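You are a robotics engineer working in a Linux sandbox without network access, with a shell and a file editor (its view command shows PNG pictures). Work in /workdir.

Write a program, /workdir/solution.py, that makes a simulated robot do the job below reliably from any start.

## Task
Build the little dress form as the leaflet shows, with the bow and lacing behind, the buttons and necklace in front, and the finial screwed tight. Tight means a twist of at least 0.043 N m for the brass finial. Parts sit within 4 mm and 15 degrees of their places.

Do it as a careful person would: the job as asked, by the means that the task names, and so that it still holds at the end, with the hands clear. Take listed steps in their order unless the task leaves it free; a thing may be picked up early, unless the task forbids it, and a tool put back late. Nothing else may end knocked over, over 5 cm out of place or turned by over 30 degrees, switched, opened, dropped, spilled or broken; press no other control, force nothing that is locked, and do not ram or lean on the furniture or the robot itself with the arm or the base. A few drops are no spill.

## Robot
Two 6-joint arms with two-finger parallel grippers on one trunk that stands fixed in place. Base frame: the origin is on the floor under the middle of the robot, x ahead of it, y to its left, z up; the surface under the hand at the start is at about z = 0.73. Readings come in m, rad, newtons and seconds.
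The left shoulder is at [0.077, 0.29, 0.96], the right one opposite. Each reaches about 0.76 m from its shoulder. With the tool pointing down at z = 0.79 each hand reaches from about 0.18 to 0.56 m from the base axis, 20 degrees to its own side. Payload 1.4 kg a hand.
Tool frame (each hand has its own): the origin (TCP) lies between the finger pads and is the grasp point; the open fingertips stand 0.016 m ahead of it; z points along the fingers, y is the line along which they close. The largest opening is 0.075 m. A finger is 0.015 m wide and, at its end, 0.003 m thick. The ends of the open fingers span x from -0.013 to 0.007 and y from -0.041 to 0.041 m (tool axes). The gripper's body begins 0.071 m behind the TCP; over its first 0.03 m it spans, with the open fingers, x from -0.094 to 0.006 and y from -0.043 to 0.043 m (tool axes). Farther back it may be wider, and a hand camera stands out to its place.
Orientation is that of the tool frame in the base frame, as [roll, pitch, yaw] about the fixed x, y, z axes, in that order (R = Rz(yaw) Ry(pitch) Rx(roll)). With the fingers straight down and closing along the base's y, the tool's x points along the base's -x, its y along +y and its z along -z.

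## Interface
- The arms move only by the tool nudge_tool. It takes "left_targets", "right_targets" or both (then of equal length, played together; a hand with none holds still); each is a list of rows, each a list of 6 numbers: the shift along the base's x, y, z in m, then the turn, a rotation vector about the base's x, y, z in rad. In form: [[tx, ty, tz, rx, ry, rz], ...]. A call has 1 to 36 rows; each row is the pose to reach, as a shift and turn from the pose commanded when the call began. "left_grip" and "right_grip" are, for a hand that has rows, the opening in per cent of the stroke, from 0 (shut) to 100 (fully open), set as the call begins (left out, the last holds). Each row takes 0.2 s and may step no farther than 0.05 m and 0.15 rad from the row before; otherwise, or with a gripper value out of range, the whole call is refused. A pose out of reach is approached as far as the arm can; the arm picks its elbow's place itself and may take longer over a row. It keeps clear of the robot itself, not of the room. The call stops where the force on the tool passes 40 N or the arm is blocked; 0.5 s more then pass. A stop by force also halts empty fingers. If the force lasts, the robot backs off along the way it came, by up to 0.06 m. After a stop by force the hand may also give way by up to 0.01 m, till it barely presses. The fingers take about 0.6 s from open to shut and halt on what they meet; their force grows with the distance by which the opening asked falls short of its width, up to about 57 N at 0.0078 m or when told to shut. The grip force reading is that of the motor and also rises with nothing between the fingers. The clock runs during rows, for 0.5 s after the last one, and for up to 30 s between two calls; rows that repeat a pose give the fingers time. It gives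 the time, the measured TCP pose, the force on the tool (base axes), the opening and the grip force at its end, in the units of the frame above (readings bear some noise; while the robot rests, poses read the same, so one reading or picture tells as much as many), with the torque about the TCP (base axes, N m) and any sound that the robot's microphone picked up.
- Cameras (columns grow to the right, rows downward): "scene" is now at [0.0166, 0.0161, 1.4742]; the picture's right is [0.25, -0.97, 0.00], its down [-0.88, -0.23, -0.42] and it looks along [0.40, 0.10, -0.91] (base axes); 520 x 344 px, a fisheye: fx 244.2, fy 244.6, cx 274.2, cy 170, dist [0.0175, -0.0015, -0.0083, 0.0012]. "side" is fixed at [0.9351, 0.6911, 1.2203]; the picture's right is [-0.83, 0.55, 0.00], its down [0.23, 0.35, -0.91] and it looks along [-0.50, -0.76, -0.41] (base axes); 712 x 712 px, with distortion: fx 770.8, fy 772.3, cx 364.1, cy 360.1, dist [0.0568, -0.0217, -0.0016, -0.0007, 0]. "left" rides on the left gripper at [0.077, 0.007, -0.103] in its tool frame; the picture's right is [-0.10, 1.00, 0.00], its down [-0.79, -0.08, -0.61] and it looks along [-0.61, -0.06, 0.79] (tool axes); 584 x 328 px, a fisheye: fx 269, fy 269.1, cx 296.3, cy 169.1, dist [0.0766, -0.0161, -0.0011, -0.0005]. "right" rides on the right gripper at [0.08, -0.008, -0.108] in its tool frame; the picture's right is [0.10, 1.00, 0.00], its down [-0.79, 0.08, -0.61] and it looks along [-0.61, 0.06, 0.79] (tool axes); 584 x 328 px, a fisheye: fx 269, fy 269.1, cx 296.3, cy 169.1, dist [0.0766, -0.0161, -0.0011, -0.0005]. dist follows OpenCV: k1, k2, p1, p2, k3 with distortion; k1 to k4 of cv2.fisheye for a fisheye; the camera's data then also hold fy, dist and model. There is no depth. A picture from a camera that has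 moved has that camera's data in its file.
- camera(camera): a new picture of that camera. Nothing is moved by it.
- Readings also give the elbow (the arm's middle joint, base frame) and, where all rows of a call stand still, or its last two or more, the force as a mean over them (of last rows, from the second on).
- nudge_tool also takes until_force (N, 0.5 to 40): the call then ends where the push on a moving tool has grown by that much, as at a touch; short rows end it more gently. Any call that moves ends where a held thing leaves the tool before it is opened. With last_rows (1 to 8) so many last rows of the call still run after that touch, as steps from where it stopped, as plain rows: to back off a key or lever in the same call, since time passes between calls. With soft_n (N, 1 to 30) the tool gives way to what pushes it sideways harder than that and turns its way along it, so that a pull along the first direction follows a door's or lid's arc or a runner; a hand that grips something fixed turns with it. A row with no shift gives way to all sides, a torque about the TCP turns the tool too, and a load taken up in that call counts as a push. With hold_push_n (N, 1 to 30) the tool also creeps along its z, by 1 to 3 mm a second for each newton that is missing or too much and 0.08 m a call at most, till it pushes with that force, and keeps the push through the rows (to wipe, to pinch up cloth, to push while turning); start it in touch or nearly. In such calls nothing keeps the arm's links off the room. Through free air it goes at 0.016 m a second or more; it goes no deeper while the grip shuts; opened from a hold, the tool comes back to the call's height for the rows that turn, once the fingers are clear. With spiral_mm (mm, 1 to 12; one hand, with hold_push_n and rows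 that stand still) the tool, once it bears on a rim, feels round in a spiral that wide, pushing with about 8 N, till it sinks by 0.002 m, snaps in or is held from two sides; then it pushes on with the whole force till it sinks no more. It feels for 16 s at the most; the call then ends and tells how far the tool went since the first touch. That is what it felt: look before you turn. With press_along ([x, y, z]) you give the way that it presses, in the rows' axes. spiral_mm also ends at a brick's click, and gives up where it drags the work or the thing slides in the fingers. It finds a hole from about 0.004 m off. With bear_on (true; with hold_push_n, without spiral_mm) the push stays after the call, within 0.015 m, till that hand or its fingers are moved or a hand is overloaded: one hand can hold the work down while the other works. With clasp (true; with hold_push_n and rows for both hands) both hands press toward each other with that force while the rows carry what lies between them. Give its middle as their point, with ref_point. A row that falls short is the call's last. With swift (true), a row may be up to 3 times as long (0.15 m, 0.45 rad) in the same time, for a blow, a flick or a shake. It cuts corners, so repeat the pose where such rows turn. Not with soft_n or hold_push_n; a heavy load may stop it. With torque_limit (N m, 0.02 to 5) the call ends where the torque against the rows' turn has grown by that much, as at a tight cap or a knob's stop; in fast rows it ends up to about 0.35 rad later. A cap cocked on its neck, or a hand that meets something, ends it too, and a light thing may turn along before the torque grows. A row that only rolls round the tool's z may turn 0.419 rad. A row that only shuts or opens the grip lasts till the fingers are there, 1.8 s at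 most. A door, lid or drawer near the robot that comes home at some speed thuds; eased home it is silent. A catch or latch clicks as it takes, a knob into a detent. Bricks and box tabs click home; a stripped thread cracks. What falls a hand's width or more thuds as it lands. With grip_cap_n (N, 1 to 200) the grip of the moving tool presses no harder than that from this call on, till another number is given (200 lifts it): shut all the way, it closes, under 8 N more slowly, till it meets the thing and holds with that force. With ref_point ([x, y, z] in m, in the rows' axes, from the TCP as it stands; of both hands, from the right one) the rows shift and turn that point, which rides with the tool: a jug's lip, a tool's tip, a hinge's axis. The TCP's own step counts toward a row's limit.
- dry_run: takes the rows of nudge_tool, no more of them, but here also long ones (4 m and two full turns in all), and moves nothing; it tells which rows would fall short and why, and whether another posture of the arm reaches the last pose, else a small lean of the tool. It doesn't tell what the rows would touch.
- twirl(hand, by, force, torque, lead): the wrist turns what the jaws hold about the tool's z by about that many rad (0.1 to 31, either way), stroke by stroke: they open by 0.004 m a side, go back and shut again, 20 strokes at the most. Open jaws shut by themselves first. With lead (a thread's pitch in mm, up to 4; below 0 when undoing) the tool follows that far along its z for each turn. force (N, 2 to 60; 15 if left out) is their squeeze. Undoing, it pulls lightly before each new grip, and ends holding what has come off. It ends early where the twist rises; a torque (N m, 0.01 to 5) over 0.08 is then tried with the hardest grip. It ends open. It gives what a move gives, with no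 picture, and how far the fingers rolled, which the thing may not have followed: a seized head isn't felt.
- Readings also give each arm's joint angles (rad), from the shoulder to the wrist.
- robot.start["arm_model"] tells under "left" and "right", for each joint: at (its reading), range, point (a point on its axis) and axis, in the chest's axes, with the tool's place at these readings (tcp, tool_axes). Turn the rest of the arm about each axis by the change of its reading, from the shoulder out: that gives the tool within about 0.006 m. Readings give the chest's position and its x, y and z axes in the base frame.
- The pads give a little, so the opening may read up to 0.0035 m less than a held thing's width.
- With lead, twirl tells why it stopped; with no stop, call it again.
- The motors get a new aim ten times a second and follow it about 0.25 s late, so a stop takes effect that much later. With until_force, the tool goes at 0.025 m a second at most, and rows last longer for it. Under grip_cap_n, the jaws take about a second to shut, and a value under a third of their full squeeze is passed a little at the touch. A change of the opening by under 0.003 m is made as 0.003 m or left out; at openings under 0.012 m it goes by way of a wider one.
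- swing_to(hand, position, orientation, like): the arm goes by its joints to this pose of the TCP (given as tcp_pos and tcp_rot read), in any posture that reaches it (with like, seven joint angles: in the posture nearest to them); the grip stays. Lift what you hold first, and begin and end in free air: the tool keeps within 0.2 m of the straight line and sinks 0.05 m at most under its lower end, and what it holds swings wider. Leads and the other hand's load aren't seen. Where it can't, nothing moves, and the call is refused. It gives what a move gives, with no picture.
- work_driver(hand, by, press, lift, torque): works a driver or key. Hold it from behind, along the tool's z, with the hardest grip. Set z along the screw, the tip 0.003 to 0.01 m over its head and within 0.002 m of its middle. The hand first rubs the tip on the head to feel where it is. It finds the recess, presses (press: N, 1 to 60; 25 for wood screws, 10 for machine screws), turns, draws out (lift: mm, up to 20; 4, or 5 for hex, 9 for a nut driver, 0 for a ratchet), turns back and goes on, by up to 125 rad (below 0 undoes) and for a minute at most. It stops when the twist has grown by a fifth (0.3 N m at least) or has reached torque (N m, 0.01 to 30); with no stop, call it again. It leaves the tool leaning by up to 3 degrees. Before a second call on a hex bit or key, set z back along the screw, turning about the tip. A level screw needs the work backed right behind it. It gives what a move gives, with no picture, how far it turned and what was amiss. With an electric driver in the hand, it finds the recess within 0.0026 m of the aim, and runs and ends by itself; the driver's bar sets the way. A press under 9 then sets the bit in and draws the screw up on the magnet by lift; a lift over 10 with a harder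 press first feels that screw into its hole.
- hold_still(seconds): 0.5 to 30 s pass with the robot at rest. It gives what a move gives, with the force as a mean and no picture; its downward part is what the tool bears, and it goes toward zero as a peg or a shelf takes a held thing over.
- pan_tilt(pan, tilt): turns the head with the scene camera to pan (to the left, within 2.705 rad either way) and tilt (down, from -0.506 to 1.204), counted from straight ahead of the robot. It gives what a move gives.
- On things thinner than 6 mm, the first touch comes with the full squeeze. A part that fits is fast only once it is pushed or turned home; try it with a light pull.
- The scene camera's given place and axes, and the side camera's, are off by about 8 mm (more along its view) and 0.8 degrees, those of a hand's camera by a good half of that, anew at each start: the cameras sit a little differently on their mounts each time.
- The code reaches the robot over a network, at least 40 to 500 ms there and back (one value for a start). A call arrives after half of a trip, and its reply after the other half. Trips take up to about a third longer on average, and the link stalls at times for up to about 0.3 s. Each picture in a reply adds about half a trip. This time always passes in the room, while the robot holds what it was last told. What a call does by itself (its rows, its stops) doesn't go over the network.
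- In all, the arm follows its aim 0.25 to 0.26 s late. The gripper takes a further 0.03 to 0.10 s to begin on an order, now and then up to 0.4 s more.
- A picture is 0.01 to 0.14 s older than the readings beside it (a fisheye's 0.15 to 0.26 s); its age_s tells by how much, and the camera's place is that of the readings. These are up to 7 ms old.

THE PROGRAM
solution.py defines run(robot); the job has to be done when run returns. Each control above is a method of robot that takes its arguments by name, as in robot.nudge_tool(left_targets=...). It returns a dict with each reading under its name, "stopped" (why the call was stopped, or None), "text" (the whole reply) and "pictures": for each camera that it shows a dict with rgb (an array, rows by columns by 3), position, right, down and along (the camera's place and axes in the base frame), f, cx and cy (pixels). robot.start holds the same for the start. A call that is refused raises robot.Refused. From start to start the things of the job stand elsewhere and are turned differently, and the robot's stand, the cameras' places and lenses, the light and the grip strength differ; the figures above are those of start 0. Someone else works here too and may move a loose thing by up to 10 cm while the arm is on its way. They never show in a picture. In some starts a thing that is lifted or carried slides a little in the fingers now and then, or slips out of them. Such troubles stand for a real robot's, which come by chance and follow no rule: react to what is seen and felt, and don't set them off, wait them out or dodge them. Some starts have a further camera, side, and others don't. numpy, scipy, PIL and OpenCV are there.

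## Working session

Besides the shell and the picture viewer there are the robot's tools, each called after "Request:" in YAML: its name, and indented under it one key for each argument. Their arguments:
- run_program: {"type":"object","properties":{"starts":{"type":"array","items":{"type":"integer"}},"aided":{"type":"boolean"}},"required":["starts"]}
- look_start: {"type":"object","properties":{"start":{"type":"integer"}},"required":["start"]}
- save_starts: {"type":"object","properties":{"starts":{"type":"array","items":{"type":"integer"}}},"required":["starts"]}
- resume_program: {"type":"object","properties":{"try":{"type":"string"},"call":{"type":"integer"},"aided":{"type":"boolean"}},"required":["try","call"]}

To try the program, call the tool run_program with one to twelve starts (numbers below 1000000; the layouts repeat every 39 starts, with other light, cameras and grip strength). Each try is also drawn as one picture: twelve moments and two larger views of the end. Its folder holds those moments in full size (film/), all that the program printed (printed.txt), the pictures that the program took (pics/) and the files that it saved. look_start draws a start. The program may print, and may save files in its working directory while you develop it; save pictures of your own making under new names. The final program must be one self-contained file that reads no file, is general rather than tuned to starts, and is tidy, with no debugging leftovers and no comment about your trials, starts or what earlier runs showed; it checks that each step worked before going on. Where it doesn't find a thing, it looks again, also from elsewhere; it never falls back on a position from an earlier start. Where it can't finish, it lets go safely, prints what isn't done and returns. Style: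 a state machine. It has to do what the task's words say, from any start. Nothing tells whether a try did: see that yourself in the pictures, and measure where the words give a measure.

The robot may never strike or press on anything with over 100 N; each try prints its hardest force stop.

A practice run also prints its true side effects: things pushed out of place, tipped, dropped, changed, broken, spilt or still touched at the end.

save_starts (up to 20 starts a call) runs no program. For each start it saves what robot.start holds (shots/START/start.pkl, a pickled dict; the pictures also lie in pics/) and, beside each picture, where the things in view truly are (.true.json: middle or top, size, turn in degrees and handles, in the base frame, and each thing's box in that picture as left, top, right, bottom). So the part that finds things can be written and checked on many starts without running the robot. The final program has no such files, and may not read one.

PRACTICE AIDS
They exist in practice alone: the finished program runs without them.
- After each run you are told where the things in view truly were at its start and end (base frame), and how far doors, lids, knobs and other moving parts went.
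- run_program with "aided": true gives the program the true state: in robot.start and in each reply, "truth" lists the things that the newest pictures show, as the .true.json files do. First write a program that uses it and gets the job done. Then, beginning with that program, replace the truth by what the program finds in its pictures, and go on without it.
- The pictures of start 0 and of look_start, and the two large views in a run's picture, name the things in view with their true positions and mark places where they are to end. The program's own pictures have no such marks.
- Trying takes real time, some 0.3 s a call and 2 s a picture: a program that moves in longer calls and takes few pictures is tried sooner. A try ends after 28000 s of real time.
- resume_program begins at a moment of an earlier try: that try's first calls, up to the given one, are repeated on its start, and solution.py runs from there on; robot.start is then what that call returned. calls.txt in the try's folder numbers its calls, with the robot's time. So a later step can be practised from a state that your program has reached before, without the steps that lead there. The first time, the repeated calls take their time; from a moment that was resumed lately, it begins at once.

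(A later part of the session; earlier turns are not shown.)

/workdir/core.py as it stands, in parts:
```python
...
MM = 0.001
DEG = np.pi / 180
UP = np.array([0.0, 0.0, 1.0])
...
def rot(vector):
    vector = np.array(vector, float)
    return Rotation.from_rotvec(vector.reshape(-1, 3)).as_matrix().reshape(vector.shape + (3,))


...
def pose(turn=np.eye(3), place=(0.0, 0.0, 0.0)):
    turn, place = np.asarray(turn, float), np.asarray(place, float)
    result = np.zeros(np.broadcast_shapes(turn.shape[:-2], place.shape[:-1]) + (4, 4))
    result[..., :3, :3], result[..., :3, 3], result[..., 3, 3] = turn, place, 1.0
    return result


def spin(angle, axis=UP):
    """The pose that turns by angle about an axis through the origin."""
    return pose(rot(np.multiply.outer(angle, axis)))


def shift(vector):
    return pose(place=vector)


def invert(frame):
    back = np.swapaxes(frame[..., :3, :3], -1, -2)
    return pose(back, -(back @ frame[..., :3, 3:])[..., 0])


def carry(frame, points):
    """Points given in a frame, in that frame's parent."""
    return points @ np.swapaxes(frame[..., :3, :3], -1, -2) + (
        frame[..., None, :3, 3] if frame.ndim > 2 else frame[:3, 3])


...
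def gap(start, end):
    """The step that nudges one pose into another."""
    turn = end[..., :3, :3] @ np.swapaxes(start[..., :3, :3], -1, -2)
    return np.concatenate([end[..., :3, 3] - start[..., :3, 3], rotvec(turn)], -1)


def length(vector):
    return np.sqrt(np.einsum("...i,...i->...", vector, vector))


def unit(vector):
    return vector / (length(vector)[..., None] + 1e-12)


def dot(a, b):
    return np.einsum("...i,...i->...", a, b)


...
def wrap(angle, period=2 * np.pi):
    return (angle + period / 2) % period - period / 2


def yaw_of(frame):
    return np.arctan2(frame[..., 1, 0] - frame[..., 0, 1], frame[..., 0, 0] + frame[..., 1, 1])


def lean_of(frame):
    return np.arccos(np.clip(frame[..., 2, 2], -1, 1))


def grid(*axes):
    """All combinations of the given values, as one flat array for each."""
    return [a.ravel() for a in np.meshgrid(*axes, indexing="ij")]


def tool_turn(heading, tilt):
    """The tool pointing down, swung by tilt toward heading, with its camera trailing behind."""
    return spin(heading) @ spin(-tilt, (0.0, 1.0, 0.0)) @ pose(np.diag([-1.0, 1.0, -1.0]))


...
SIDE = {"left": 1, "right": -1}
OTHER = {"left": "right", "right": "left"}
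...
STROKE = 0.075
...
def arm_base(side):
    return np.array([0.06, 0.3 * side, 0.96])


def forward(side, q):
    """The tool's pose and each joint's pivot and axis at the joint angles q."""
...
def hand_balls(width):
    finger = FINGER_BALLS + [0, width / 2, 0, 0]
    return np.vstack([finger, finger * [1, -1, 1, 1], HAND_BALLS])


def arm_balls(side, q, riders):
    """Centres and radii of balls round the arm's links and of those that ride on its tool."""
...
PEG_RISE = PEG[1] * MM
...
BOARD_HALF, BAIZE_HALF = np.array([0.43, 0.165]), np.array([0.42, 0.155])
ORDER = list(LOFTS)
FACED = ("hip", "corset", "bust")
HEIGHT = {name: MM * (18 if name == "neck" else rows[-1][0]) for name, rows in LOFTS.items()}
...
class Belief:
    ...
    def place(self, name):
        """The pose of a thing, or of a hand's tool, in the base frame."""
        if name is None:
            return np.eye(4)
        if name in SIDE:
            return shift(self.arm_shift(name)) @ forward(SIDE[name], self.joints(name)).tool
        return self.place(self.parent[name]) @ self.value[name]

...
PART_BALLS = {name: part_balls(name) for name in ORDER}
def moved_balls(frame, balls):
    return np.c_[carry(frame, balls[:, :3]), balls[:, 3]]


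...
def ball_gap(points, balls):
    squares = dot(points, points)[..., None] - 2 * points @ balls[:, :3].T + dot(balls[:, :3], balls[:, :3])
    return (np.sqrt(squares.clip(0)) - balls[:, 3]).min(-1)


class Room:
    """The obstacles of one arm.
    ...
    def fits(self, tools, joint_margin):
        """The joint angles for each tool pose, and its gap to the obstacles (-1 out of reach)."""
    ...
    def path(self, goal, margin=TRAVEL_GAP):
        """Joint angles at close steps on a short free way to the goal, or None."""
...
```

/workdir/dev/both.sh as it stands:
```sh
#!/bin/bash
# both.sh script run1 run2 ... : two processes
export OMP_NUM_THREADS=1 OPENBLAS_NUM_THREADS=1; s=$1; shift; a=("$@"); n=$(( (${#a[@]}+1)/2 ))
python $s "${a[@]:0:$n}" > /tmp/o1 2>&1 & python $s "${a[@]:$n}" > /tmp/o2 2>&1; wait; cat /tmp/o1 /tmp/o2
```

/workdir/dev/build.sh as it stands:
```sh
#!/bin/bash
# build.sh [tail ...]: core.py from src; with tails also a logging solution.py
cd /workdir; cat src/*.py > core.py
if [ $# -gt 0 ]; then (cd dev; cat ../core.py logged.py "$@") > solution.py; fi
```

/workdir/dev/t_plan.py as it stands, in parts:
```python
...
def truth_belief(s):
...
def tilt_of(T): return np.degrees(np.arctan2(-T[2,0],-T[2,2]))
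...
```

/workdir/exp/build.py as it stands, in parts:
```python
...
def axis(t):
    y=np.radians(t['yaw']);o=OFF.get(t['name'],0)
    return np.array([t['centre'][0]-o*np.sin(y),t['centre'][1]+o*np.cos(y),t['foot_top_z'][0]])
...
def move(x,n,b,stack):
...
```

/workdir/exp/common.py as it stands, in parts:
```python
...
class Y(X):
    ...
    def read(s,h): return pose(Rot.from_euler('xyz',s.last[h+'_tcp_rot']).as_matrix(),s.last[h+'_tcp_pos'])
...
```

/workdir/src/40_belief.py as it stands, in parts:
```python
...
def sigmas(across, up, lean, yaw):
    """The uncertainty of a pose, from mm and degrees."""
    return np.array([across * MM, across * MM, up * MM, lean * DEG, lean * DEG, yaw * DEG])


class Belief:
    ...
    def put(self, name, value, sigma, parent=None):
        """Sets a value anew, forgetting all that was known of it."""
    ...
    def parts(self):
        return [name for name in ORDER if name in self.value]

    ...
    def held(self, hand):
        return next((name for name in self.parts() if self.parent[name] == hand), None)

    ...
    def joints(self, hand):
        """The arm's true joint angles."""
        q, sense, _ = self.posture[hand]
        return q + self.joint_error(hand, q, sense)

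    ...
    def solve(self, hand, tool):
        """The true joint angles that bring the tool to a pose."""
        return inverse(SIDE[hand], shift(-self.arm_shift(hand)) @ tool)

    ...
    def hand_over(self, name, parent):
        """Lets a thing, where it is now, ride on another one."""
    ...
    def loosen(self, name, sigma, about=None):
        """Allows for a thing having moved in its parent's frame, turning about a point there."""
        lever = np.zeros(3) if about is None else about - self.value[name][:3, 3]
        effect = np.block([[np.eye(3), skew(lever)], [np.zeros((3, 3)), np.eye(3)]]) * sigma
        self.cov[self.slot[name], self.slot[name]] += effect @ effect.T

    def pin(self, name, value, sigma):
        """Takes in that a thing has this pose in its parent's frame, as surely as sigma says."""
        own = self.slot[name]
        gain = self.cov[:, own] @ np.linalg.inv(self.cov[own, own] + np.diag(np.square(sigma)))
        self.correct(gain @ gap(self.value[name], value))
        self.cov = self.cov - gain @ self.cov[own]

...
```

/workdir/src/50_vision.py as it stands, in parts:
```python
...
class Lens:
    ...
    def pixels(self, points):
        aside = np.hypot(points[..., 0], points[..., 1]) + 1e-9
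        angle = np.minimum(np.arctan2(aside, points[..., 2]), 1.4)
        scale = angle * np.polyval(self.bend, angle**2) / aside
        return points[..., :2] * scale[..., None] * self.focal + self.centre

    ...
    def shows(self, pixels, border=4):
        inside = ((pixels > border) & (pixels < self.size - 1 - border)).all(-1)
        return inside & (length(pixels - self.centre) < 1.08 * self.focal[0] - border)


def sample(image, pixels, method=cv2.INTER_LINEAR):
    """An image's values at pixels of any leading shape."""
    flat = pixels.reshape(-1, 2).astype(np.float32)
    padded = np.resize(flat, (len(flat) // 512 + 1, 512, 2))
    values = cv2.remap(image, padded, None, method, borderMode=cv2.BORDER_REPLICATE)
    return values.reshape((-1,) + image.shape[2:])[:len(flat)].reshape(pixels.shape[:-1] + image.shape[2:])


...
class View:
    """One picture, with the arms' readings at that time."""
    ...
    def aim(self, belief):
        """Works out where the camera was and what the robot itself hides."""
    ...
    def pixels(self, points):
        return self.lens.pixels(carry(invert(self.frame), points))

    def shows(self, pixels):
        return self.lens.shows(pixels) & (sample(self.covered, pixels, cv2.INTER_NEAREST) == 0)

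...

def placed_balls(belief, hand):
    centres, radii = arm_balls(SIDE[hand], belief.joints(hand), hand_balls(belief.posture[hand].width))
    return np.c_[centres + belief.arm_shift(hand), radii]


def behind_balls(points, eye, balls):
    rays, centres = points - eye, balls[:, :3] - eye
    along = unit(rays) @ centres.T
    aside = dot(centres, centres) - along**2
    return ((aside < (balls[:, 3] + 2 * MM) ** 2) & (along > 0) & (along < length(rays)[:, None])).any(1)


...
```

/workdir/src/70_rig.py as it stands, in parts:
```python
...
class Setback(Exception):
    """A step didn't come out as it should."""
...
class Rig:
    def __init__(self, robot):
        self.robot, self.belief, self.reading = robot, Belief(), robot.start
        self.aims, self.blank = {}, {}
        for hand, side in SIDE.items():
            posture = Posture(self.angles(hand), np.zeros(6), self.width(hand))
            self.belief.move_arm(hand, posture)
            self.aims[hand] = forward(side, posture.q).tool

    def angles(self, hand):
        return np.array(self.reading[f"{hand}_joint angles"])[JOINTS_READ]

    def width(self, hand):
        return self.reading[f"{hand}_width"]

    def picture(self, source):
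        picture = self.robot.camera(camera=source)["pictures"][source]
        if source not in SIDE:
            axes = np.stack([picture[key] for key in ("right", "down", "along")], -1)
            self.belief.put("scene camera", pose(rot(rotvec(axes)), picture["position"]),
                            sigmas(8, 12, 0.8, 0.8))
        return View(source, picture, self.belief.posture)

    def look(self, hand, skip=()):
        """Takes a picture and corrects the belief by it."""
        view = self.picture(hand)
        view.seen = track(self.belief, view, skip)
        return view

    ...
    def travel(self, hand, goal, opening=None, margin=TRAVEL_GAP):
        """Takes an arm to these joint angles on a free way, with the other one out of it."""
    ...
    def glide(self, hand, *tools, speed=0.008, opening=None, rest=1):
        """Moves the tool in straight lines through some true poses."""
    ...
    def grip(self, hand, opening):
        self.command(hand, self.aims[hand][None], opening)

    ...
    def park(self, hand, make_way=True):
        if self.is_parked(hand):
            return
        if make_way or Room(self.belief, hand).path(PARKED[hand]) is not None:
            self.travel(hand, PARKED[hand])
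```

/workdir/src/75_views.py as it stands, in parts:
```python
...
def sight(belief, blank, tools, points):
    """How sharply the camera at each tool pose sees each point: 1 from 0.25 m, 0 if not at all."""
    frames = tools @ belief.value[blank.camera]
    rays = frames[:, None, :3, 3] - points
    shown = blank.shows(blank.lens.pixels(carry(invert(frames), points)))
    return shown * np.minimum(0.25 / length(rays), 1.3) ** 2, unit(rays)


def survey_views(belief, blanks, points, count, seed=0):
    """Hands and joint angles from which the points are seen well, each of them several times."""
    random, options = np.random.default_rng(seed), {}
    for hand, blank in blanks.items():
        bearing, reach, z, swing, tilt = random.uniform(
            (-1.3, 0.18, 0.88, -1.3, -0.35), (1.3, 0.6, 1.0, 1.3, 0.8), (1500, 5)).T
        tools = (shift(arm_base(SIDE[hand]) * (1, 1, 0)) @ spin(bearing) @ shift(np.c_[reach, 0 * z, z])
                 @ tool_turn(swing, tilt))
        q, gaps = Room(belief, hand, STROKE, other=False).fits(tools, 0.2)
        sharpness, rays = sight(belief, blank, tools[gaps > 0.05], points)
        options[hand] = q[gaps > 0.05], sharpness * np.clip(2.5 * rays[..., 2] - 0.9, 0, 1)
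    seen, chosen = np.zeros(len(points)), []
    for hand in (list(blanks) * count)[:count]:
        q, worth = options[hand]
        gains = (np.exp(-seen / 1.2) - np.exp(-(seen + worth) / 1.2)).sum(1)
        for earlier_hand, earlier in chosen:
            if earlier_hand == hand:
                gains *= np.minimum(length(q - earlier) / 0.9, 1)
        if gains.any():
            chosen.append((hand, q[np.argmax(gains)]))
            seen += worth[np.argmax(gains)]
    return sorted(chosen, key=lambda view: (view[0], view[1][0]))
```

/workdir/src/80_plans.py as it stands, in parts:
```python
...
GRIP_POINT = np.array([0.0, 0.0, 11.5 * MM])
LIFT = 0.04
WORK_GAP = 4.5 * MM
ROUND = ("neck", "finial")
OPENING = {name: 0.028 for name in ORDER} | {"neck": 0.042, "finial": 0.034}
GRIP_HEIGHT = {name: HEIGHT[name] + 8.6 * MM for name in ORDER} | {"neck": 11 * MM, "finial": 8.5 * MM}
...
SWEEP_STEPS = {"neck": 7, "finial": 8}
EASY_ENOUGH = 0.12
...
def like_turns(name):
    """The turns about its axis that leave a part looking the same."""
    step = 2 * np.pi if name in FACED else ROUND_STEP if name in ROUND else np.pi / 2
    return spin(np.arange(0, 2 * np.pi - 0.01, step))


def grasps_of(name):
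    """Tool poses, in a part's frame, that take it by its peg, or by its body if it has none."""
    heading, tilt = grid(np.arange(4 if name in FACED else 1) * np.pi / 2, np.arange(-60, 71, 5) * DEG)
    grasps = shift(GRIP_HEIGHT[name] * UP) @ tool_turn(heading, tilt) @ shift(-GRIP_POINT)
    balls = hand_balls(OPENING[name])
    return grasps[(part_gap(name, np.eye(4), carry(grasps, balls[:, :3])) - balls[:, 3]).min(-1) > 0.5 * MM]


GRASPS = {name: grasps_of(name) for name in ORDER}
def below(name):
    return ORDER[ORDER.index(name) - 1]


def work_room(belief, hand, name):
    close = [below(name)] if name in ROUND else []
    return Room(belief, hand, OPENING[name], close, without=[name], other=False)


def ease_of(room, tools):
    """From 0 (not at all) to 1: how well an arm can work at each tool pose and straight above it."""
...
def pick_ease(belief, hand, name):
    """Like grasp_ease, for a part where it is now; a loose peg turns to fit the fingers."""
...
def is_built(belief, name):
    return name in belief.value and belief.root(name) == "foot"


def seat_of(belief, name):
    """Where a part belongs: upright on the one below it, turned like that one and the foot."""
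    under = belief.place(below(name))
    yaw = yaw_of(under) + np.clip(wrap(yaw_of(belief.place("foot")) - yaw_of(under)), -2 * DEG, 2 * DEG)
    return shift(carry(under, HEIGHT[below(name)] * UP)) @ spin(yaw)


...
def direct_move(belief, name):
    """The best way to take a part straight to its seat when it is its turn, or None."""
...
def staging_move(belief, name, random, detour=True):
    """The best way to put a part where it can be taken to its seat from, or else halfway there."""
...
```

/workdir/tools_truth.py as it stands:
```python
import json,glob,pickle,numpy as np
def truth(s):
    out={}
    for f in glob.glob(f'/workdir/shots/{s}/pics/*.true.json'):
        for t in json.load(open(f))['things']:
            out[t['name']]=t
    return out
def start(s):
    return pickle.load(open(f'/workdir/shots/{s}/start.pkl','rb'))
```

```bash
cd /workdir; python - <<'E'
p='/workdir/src/80_plans.py';s=open(p).read()
s=s.replace('''    heading, tilt = grid(np.arange(4 if name in FACED else 1) * np.pi / 2, np.arange(-60, 71, 5) * DEG)
    grasps = shift(GRIP_HEIGHT[name] * UP) @ tool_turn(heading, tilt) @ shift(-GRIP_POINT)
''','''    tilts = np.r_[-60:71:5, -120:-60:10, 80:121:10] if name == "finial" else np.r_[-60:71:5]
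    heading, tilt = grid(np.arange(4 if name in FACED else 1) * np.pi / 2, tilts * DEG)
    grasps = shift(GRIP_HEIGHT[name] * UP) @ tool_turn(heading, tilt)
    if name == "finial":
        ends = shift(HEIGHT[name] / 2 * UP) @ spin(np.array([-0.5, 0.5]) * np.pi, (1, 0, 0))
        grasps = np.concatenate([grasps, ends])
    grasps = grasps @ shift(-GRIP_POINT)
''')
s=s.replace('''OPENING = {name: 0.028 for name in ORDER} | {"neck": 0.042, "finial": 0.034}''','''OPENING = {name: 0.028 for name in ORDER} | {"neck": 0.04}''')
open(p,'w').write(s)
E
bash dev/build.sh; cd dev; cat > /tmp/a.py <<'E'
import sys; sys.path.insert(0,'/workdir/dev')
from t_plan import *
n='finial'
for s in range(39):
    b=truth_belief(s);T=b.place(n);c=carry(b.value[n],.011*UP)
    if lean_of(T)<1 or (abs(c[:2])-BOARD_HALF).max()<0: continue
    o=''
    for h in SIDE:
        e,turns=pick_ease(b,h,n);tl=[round(tilt_of(T@turns[i]@GRASPS[n][i])) for i in np.flatnonzero(e[:-2]>0)]
        o+=f' {h[0]}{tl} ends {e[-2:]}'
    print(s,'beyond rim',(abs(c[:2])-BOARD_HALF).max().round(3),'dome rel',round(np.degrees(np.arctan2(b.value[n][1,2],b.value[n][0,2]))),o)
E
python /tmp/a.py; bash both.sh t_plan.py $(seq 6 19) 23 24 25 27 37
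```

```text
1 beyond rim 0.02 dome rel 56  l[-10, 0] ends [0.47 1.  ] r[30, 35, 40, 0, 10, 20, -10, 0] ends [0.76 0.  ]
4 beyond rim 0.025 dome rel 177  l[30, -30, -20, -10, 0, 10, 20, -10, 0, 10, 20, 30] ends [0. 1.] r[0, 10, 20, 30] ends [1.   0.63]
6 beyond rim 0.018 dome rel 170  l[-10, 0, -10, 0, 10, 20, 30] ends [0. 1.] r[20, 30] ends [0. 0.]
13 beyond rim 0.025 dome rel 169  l[-20, -30, -20, -10, 0, -10, 0, 10, 20, 30] ends [0. 1.] r[20, 30] ends [0.26 0.15]
14 beyond rim 0.021 dome rel -36  l[30, 35, 40, 45, -10, 0, 10, 20] ends [1. 0.] r[30, 35, 40, 45, 0, 10, 20] ends [0. 1.]
16 beyond rim 0.017 dome rel 58  l[-10, 0] ends [0.72 0.92] r[30, 35, 40, 10, 20, -10, 0] ends [0.71 0.  ]
18 beyond rim 0.016 dome rel -120  l[30, 35, 40, 45, 0, 10, 20] ends [0. 0.] r[0, 10, 20] ends [0. 0.]
20 beyond rim 0.025 dome rel 5  l[30, 35, 40, -30, -25, -20, -20, -10, 0, 10, 20, -10, 0, 10, 20] ends [1. 0.] r[30, 35, 40, 20] ends [0. 0.]
23 beyond rim 0.022 dome rel 117  l[-10, 0, 10, 20, 30] ends [0.66 1.  ] r[-30, -20, -10, 0, 10, 0, 10, 20, 30] ends [1. 0.]
24 beyond rim 0.026 dome rel 102  l[-10, 0, 10, 20, 30] ends [1.   0.72] r[] ends [1. 0.]
25 beyond rim 0.017 dome rel 84  l[-10, 0, 10, 20, 30] ends [0. 0.] r[] ends [0. 0.]
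26 beyond rim 0.024 dome rel -165  l[30, -35, -30, -25, -20, -20, -10, 0, 10, 20, -10, 0, 10, 20] ends [0. 1.] r[] ends [0. 0.]
27 beyond rim 0.013 dome rel -66  l[] ends [0. 0.] r[] ends [0. 0.]
33 beyond rim 0.012 dome rel 66  l[0, 10, 20, 30] ends [0. 0.] r[30, 35, -10, 0, 10, 20] ends [0. 0.]
35 beyond rim 0.017 dome rel 64  l[-10, 0] ends [0. 0.] r[30, 0, 10, 20, -10, 0] ends [0. 0.]
37 beyond rim 0.017 dome rel 5  l[] ends [0.92 0.  ] r[] ends [0.92 1.  ]
6 fin>r30/30:1.00(1s) fin>r-25/45:0.28(0s) bus>r30/30:1.00(0s) cor>r30/30:1.00(1s) || l30:1.0 l55:0.4 r30:1.0 l35:1.0 r35:0.3 r30:1.0 r30:1.0 r40:0.9 r45:0.7 4s
7 fin>r45/-25:0.36(1s) bus>l30/30:1.00(0s) || l30:1.0 r40:0.9 r30:1.0 r30:1.0 r25:0.8 r30:1.0 r30:1.0 r30:1.0 r35:1.0 2s
8 fin>l-25/45:0.33(1s) bus>l30/30:1.00(0s) cor>r30/30:1.00(1s) || l30:1.0 l30:1.0 r30:1.0 l30:1.0 l30:1.0 r30:1.0 l30:1.0 r35:1.0 r40:0.9 2s
9 fin>l50/-20:0.22(0s) bus>l40/40:0.89(0s) hip>r30/30:1.00(1s) || l30:1.0 l40:0.9 r30:1.0 l30:1.0 r30:1.0 r30:1.0 r30:1.0 r35:0.3 l50:0.7 2s
10 fin>l-20/51:0.31(1s) || l30:1.0 l30:1.0 r30:1.0 l30:1.0 r10:0.2 l30:1.0 r30:0.5 r30:1.0 r40:0.9 2s
11 fin>l-20/50:0.27(1s) hip>l30/30:1.00(1s) || l30:1.0 l40:0.9 l30:1.0 l30:1.0 r30:1.0 r30:1.0 l45:0.8 l40:0.9 l45:0.7 2s
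12 fin>l-25/45:0.26(1s) || l30:1.0 l40:0.9 l30:1.0 l30:1.0 r25:1.0 r35:1.0 l35:1.0 l35:0.9 l45:0.7 1s
13 fin>l30/30:1.00(1s) fin>r40/-30:0.32(0s) lar>r45/45:0.03[SK-20](0s) || l30:1.0 r25:0.6 r30:1.0 l35:1.0 r30:1.0 r30:1.0 r60:0.4 r35:1.0 r40:0.9 2s
14 fin>r45/-25:0.29(0s) || l30:1.0 l40:0.9 r30:1.0 l30:1.0 r30:0.9 r30:1.0 l35:1.0 r30:1.0 r45:0.8 1s
15 fin>r45/-25:0.36(0s) || l30:1.0 r30:1.0 r30:1.0 l30:1.0 r15:0.5 r30:1.0 r50:0.5 r30:0.3 r35:1.0 1s
16 fin>r40/-30:0.32(1s) nec>r30/30:0.97(2s) bus>l30/30:0.96(1s) hip>r30/30:1.00(1s) || l30:1.0 l30:1.0 r30:1.0 l30:1.0 r30:1.0 l30:1.0 l35:1.0 r30:1.0 r35:0.9 5s
17 fin>l-20/50:0.34(0s) || l30:1.0 r35:1.0 r30:1.0 l30:1.0 r25:1.0 r30:1.0 l35:0.2[SK-10] r30:1.0 r40:0.9 1s
18 fin>l45/-25:0.33(0s) || l30:1.0 l30:1.0 r30:1.0 l30:1.0 r30:1.0 r30:1.0 l25:0.7 r35:1.0 r35:0.9 1s
19 fin>r30/-40:0.22(0s) bus>l30/30:1.00(0s) || l30:1.0 l30:1.0 r30:1.0 l30:1.0 l40:0.5 r30:1.0 l30:1.0 r35:0.4 r35:0.8 2s
23 fin>r30/30:1.00(3s) fin>l-25/45:0.33(1s) || l35:1.0 r35:1.0 r30:1.0 l30:1.0 l30:0.8 r30:1.0 l35:1.0 r30:0.5 r40:0.9 4s
24 fin>l30/30:1.00(2s) fin>r-25/45:0.33(1s) nec>r30/30:0.90(1s) bus>l35/35:0.78(0s) hip>l30/30:1.00(0s) || l30:1.0 l35:1.0 l30:1.0 l30:1.0 l30:1.0 r30:1.0 r30:1.0 r35:0.9 r40:0.9 5s
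25 fin>l30/30:1.00(1s) fin>r-25/45:0.29(0s) bus>l50/50:0.67(0s) hip>l30/30:1.00(1s) || l30:1.0 l40:0.9 r30:1.0 l30:1.0 l30:1.0 r30:1.0 r30:1.0 r30:1.0 r45:0.8 3s
27 fin NOSTAGE(0.00) sma>r30/30:1.00(3s) || l30:1.0 l30:1.0 r30:1.0 r30:1.0 r30:1.0 r30:1.0 r45:0.7 r30:1.0 fin:NONE 4s
37 fin>r30/30:1.00(1s) fin>r45/-25:0.35(0s) || l30:1.0 l30:1.0 r30:1.0 l30:1.0 r30:1.0 r30:1.0 l25:0.1[SK10] r30:1.0 r35:0.9 2s
```

```bash
cd /workdir; python - <<'E'
p='/workdir/src/80_plans.py';s=open(p).read()
s=s.replace('''    tilts = np.r_[-60:71:5, -120:-60:10, 80:121:10] if name == "finial" else np.r_[-60:71:5]
    heading, tilt = grid(np.arange(4 if name in FACED else 1) * np.pi / 2, tilts * DEG)
    grasps = shift(GRIP_HEIGHT[name] * UP) @ tool_turn(heading, tilt)
    if name == "finial":
        ends = shift(HEIGHT[name] / 2 * UP) @ spin(np.array([-0.5, 0.5]) * np.pi, (1, 0, 0))
        grasps = np.concatenate([grasps, ends])
    grasps = grasps @ shift(-GRIP_POINT)
''','''    heading, tilt = grid(np.arange(4 if name in FACED else 1) * np.pi / 2, np.arange(-60, 71, 5) * DEG)
    grasps = [shift(GRIP_HEIGHT[name] * UP) @ tool_turn(heading, tilt)]
    if name == "finial":
        across = tool_turn(0.0, np.r_[-120:-60:10, 70:121:10] * DEG)
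        grasps += [shift(height * UP) @ across for height in (GRIP_HEIGHT[name], 12.5 * MM)]
        grasps += [shift(HEIGHT[name] / 2 * UP) @ spin(np.array([-0.5, 0.5]) * np.pi, (1, 0, 0))]
    grasps = np.concatenate(grasps) @ shift(-GRIP_POINT)
''')
s+='''def next_move(belief, random):
    """Puts awkward parts right while the form is still low, and else fetches the next one."""
    waiting = [name for name in ORDER if not is_built(belief, name)]
    for name in reversed(waiting):
        direct = direct_move(belief, name)
        if not direct or direct.ease < EASY_ENOUGH:
            staged = staging_move(belief, name, random)
            if staged and not (direct and direct.ease > 0.7 * staged.ease):
                return staged
    return direct


'''
open(p,'w').write(s)

p='/workdir/src/70_rig.py';s=open(p).read()
s=s.replace('''        self.aims, self.blank = {}, {}
''','''        self.aims, self.blank, self.random = {}, {}, np.random.default_rng(0)
''')
s=s.replace('''            self.aims[hand] = forward(side, posture.q).tool

''','''            self.aims[hand] = forward(side, posture.q).tool
        for hand in SIDE:
            self.blank[hand] = View(hand, robot.start["pictures"][hand], self.belief.posture)
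            self.blank[hand].aim(self.belief)

''')
open(p,'w').write(s)

p='/workdir/src/75_views.py';s=open(p).read()
s=s.replace('''def survey_views(belief, blanks, points, count, seed=0):
    """Hands and joint angles from which the points are seen well, each of them several times."""
    random, options = np.random.default_rng(seed), {}
    for hand, blank in blanks.items():
        bearing, reach, z, swing, tilt = random.uniform(''','''def survey_views(rig, points, count):
    """Hands and joint angles from which the points are seen well, each of them several times."""
    belief, options = rig.belief, {}
    for hand, blank in rig.blank.items():
        bearing, reach, z, swing, tilt = rig.random.uniform(''')
s=s.replace("for hand in (list(blanks) * count)[:count]:","for hand in (list(SIDE) * count)[:count]:")
s+='''def survey(rig, points, count):
    """Pictures of the points from several places."""
    views = []
    for hand, q in survey_views(rig, points, count):
        rig.park(OTHER[hand])
        rig.travel(hand, q, STROKE, margin=0.03)
        views.append(rig.picture(hand))
    return views


def watch(rig, hand, points, liking, keep_off=()):
    """Brings a free hand's camera to where it sees all points, from a side that is liked.

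    liking rates the directions from the points to the camera; keep_off are joint angles that
    the other arm is going to take.  Tells whether there is such a place.
    """
    belief, blank, middle = rig.belief, rig.blank[hand], points.mean(0)
    swing, tilt, roll, distance, column, row = rig.random.uniform(
        (-1.7, -0.2, -0.6, 0.14, 0.2, 0.1), (1.7, 1.9, 0.6, 0.32, 0.8, 0.6), (6000, 6)).T
    turns = tool_turn(np.arctan2(*(middle - arm_base(SIDE[hand]))[1::-1]) + swing, tilt) @ spin(roll)
    ahead = distance[:, None] * blank.lens.rays(np.c_[column, row] * blank.lens.size)
    tools = shift(middle - carry(turns @ belief.value[blank.camera], ahead[:, None])[:, 0]) @ turns
    tools[0] = belief.place(hand)
    sharpness, rays = sight(belief, blank, tools, points)
    worth = sharpness.min(1) * liking(rays.mean(1)) * np.r_[1.4, np.ones(len(tools) - 1)]
    room = Room(belief, hand, STROKE)
    room.balls = np.vstack([room.balls] + [placed_balls(belief, OTHER[hand], q) for q in keep_off])
    screens = np.vstack([room.balls] + [moved_balls(belief.place(name), PART_BALLS[name])
                                        for name in belief.parts() if belief.parent[name] == "board"
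                                        and name != "foot"])
    for chosen in np.array_split(np.argsort(-worth), 12):
        for i, q, free in zip(chosen, *room.fits(tools[chosen], 0.15)):
            eye = carry(tools[i], belief.value[blank.camera][:3, 3])
            if worth[i] > 0.05 and free > 0.025 and not behind_balls(points, eye, screens).any():
                if i == 0 or room.path(q) is not None:
                    rig.travel(hand, q, STROKE)
                    return True
    return False


'''
open(p,'w').write(s)

p='/workdir/src/50_vision.py';s=open(p).read()
s=s.replace('''def placed_balls(belief, hand):
    centres, radii = arm_balls(SIDE[hand], belief.joints(hand), hand_balls(belief.posture[hand].width))
''','''def placed_balls(belief, hand, q=None):
    q = belief.joints(hand) if q is None else q
    centres, radii = arm_balls(SIDE[hand], q, hand_balls(belief.posture[hand].width))
''')
open(p,'w').write(s)
p='/workdir/src/55_search.py';s=open(p).read()
open(p,'w').write(s)
E
cat > src/85_handling.py <<'E'
# ---------------------------------------------------------------------------------------
# Picking a part up, putting it down, and fitting it on the form.
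# ---------------------------------------------------------------------------------------

GRIP_WIDTHS = {name: (6 * MM, 13 * MM) for name in ORDER} | {"neck": (18 * MM, 24 * MM),
                                                             "finial": (13 * MM, 23 * MM)}
SEATED = sigmas(0.4, 0.15, 0.4, 30)
THREAD_LENGTH = 6 * MM


class Lost(Setback):
    """A part isn't where it was thought to be."""

    def __init__(self, name):
        super().__init__(f"the {name} isn't where it was expected")
        self.name = name


def is_seen(name, views):
    return any(name in view.seen and view.seen[name].support > 0.6 for view in views)


def look_at(rig, name, eyes):
    """Looks with some hands' cameras, of which at least one has to see the part."""
    views = [rig.look(hand) for hand in eyes]
    if not is_seen(name, views):
        raise Lost(name)
    return views


def raised(frame, height):
    return shift(height * UP) @ frame


def miss_of(belief, hand, tool):
    """By how much the grip point is off where it would be at a tool pose."""
    return carry(belief.place(hand), GRIP_POINT) - carry(tool, GRIP_POINT)


def make_way(rig, hand, tool):
    """Parks the other arm unless it is well clear of this one working at a tool pose."""
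    belief = rig.belief
    own = placed_balls(belief, hand, belief.solve(hand, raised(tool, LIFT / 2)))
    if not (ball_gap(own[:, :3], placed_balls(belief, OTHER[hand])) - own[:, 3]).min() > 0.07:
        rig.park(OTHER[hand])


def holds(rig, hand, name):
    least, most = GRIP_WIDTHS[name]
    return least < rig.width(hand) < most


def pick(rig, move):
    """Takes a part and lifts it."""
    belief, name, hand = rig.belief, move.name, move.hand

    def tool():
        return belief.place(name) @ move.turn @ move.grasp

    make_way(rig, hand, tool())
    rig.travel(hand, belief.solve(hand, raised(tool(), LIFT)), OPENING[name])
    belief.loosen(name, sigmas(1.5, 0, 0, 0 if name == "neck" else 3))
    for height in (0.014, 0.0):
        look_at(rig, name, [hand])
        if not work_room(belief, hand, name).fits(tool(), 0.02)[1] > WORK_GAP - 2 * MM:
            raise Setback(f"the {name} needs another grasp")
        rig.glide(hand, raised(tool(), height))
    for _ in range(3):
        look_at(rig, name, [hand])
        if length(miss_of(belief, hand, tool())) < 1.2 * MM:
            break
        rig.glide(hand, tool())
    rig.grip(hand, 0.0)
    if not holds(rig, hand, name):
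        raise Setback(f"the fingers missed the {name}")
    askew = 0.0 if name in ROUND else wrap(yaw_of(move.turn), np.pi / 2) / 2
    belief.put(name, invert(move.grasp) @ spin(-askew), np.zeros(6), hand)
    belief.loosen(name, np.array([1.2 * MM, 0.3 * MM, 1.2 * MM, 0.7 * DEG, 2 * DEG, 0.7 * DEG]), GRIP_POINT)
    belief.loosen_turn(name, abs(askew))
    rig.glide(hand, raised(belief.place(hand), LIFT), speed=0.012)
    check_load(rig, hand, [hand])


def check_load(rig, hand, eyes):
    """Finds out how the held part sits in the fingers, where it may have slid."""
    belief, name = rig.belief, rig.belief.held(hand)
    if not holds(rig, hand, name):
        raise Lost(name)
    for slide in (1, 4):
        belief.loosen(name, slide * np.array([MM, 0, MM, 0.3 * DEG, 2.5 * DEG, 0.3 * DEG]), GRIP_POINT)
        if is_seen(name, [rig.look(eye) for eye in eyes]):
            return
    raise Setback(f"the {name} has slid in the fingers")


def let_go(rig, hand, name):
    rig.grip(hand, OPENING[name])
    if rig.width(hand) < OPENING[name] - 4 * MM:
        rig.grip(hand, OPENING[name])


def put_down(rig, hand, spot):
    """Sets the held part on the board, at a pose in the base frame."""
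    belief, name = rig.belief, rig.belief.held(hand)
    spot = invert(belief.place("board")) @ spot

    def tool():
        return belief.place("board") @ spot @ invert(belief.value[name])

    make_way(rig, hand, tool())
    rig.travel(hand, belief.solve(hand, raised(tool(), LIFT)))
    check_load(rig, hand, [hand])
    rig.glide(hand, raised(tool(), 8 * MM), speed=0.012)
    rig.look(hand)
    rig.glide(hand, raised(tool(), 0.3 * MM), speed=0.004)
    let_go(rig, hand, name)
    if lean_of(spot) > 1:
        belief.put(name, spot, sigmas(3, 0.5, 2, 8), "board")
    else:
        rest = shift(spot[:3, 3] * (1, 1, 0)) @ spin(yaw_of(spot))
        belief.put(name, rest, sigmas(1.5 + 10 * lean_of(spot), 0.2, 0.2, 0 if name in ROUND else 3), "board")
    rig.glide(hand, raised(belief.place(hand), LIFT), speed=0.012)
    look_at(rig, name, [hand])


def socket_yaw(belief, view):
    """How the square hole in the neck's underside is turned, and how clearly it shows."""
    along, way = grid(np.linspace(-3.5, 3.5, 5), np.arange(4) * np.pi / 2)
    x, y, yaw = grid(np.linspace(-2, 2, 11), np.linspace(-2, 2, 11), np.arange(-45, 45, 2.5) * DEG)
    frames = belief.place("neck") @ shift(np.c_[x, y, 0 * x] * MM) @ spin(yaw)
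    shades = []
    for half in (4.0, 5.9):
        square = (rot(np.outer(way, UP)) @ np.c_[0 * way + half, along * half / 4.2, 0 * way][..., None])[..., 0]
        shades.append(np.log(sample(view.image.mean(-1), view.pixels(carry(frames, square * MM))) + 5))
    scores = (shades[1] - shades[0]).mean(-1)
    best = scores.reshape(-1, 36).max(0)
    return yaw[scores.argmax()], best.max() - best.min()


def show_socket(rig, hand):
    """Holds the neck's underside to the other hand's camera to learn how it is turned."""
    belief, eye = rig.belief, OTHER[hand]
    for _ in range(3):
        x, y, z, swing, tilt = rig.random.uniform(
            (0.25, -0.2, 0.85, -1.7, 1.2), (0.5, 0.2, 1.05, 0.0, 2.0), (1500, 5)).T
        tools = shift(np.c_[x, y, z]) @ tool_turn(SIDE[hand] * swing, tilt)
        rig.park(eye)
        q, gaps = Room(belief, hand).fits(tools, 0.2)
        necks = tools @ belief.value["neck"]
        wanted = unit(arm_base(SIDE[eye]) + [0.3, 0.0, 0.0] - necks[:, :3, 3])
        rig.travel(hand, q[np.argmax(gaps.clip(None, 0.06) * (1 - dot(necks[:, :3, 2], wanted)))])
        neck = belief.place("neck")
        if watch(rig, eye, carry(neck, 6 * MM * np.array([(1, 0, -1), (-1, 0, -1), (0, 1, -1), (0, -1, -1)])),
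                 lambda rays: (-rays @ neck[:3, 2]).clip(0) ** 4):
            check_load(rig, hand, [hand, eye])
            yaw, clearness = socket_yaw(belief, rig.look(eye))
            if clearness > 0.1:
                belief.value["neck"] = belief.value["neck"] @ spin(yaw)
                return
    raise Setback("the neck's socket can't be made out")


def turn_for_seat(belief, hand, name):
    """Of the held part's like turns, takes the one that is easiest at its seat."""
    turns = like_turns("column" if name == "neck" else name)
    tools = seat_of(belief, name) @ turns @ invert(belief.value[name])
    ease = ease_of(work_room(belief, hand, name), tools)
    if name == "finial":
        ease = np.min([np.roll(ease, steps) for steps in range(SWEEP_STEPS[name])], 0)
    belief.value[name] = belief.value[name] @ invert(turns[ease.argmax()])
    return ease.max() > 0


def watch_seat(rig, hand, name):
    """The hands whose cameras see a seat, once the other one has been brought to look at it."""
    belief, seat = rig.belief, seat_of(rig.belief, name)
    tool = seat @ invert(belief.value[name])
    points = carry(seat, np.array([(0, 0, -0.012), (0, 0, 0.0), (0, 0, 0.012 if name in ROUND else 0.035)]))

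    def liking(rays):
        return (0.25 + (rays @ tool[:3, 1]) ** 2) / (1 + ((rays[:, 2] - 0.25) / 0.35) ** 2)

    clear_of = belief.solve(hand, raised(tool, 14 * MM))
    return [hand, OTHER[hand]] if watch(rig, OTHER[hand], points, liking, [clear_of]) else [hand]


def line_up(rig, hand):
    """Brings the held part just over the peg or stud that it goes on; gives the cameras in use."""
    belief, name = rig.belief, rig.belief.held(hand)
    hover = 3.5 * MM + (8 * MM if name == "finial" else PEG_RISE)

    def tool(height):
        return raised(seat_of(belief, name), height) @ invert(belief.value[name])

    make_way(rig, hand, tool(0.0))
    rig.travel(hand, belief.solve(hand, tool(LIFT)))
    eyes = watch_seat(rig, hand, name)
    check_load(rig, hand, eyes)
    for attempt in range(6):
        rig.glide(hand, tool(hover), speed=0.008 if attempt == 0 else 0.003)
        views = look_at(rig, below(name), eyes)
        miss = gap(raised(seat_of(belief, name), hover), belief.place(name))
        if length(miss[:2]) < (0.6 + 0.1 * attempt) * MM and length(miss[3:]) < 2 * DEG and is_seen(name, views):
            return eyes
    raise Setback(f"the {name} can't be lined up")


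def lower(rig, hand, height):
    """Lowers the held part to a height over its seat, and checks that nothing is in its way."""
    belief, name = rig.belief, rig.belief.held(hand)
    tool = raised(seat_of(belief, name), height) @ invert(belief.value[name])
    rig.glide(hand, tool, speed=0.003)
    if miss_of(belief, hand, tool)[2] > 2.5 * MM or not holds(rig, hand, name):
        raise Setback(f"the {name} doesn't go on")


def loosen_form(belief, factor=1.0):
    """Allows for the built parts having shifted within their play."""
    for name in belief.parts():
        if is_built(belief, name):
            belief.loosen(name, factor * (sigmas(0.2, 0, 0, 0.3) if name == "foot" else sigmas(0.1, 0, 0.15, 0.7)))


def fit(rig, hand):
    """Puts the held part on its peg and checks that it has gone home."""
    belief, name = rig.belief, rig.belief.held(hand)
    eyes = line_up(rig, hand)
    lower(rig, hand, 6 * MM)
    lower(rig, hand, 0.7 * MM)
    let_go(rig, hand, name)
    turn = spin(yaw_of(invert(belief.place(below(name))) @ belief.place(name)))
    home = raised(turn, HEIGHT[below(name)])
    belief.put(name, home, sigmas(0.6, 1.5, 1.5, 0 if name == "neck" else 2), below(name))
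    loosen_form(belief)
    rig.glide(hand, raised(belief.place(hand), LIFT), speed=0.008)
    look_at(rig, name, eyes)
    off = gap(home, belief.value[name])
    if off[2] > 2 * MM or length(off[3:5]) > 5 * DEG:
        belief.hand_over(name, "board")
        raise Setback(f"the {name} hasn't gone home")
    belief.pin(name, home, SEATED)


E
python - <<'E'
p='/workdir/src/40_belief.py';s=open(p).read()
s=s.replace('''    def pin(self''','''    def loosen_turn(self, name, sigma):
        """Allows for a thing having turned about its own axis."""
        effect = np.r_[0, 0, 0, sigma * self.value[name][:3, 2]]
        self.cov[self.slot[name], self.slot[name]] += np.outer(effect, effect)

    def pin(self''')
open(p,'w').write(s)
E
```

```text
(no output)
```

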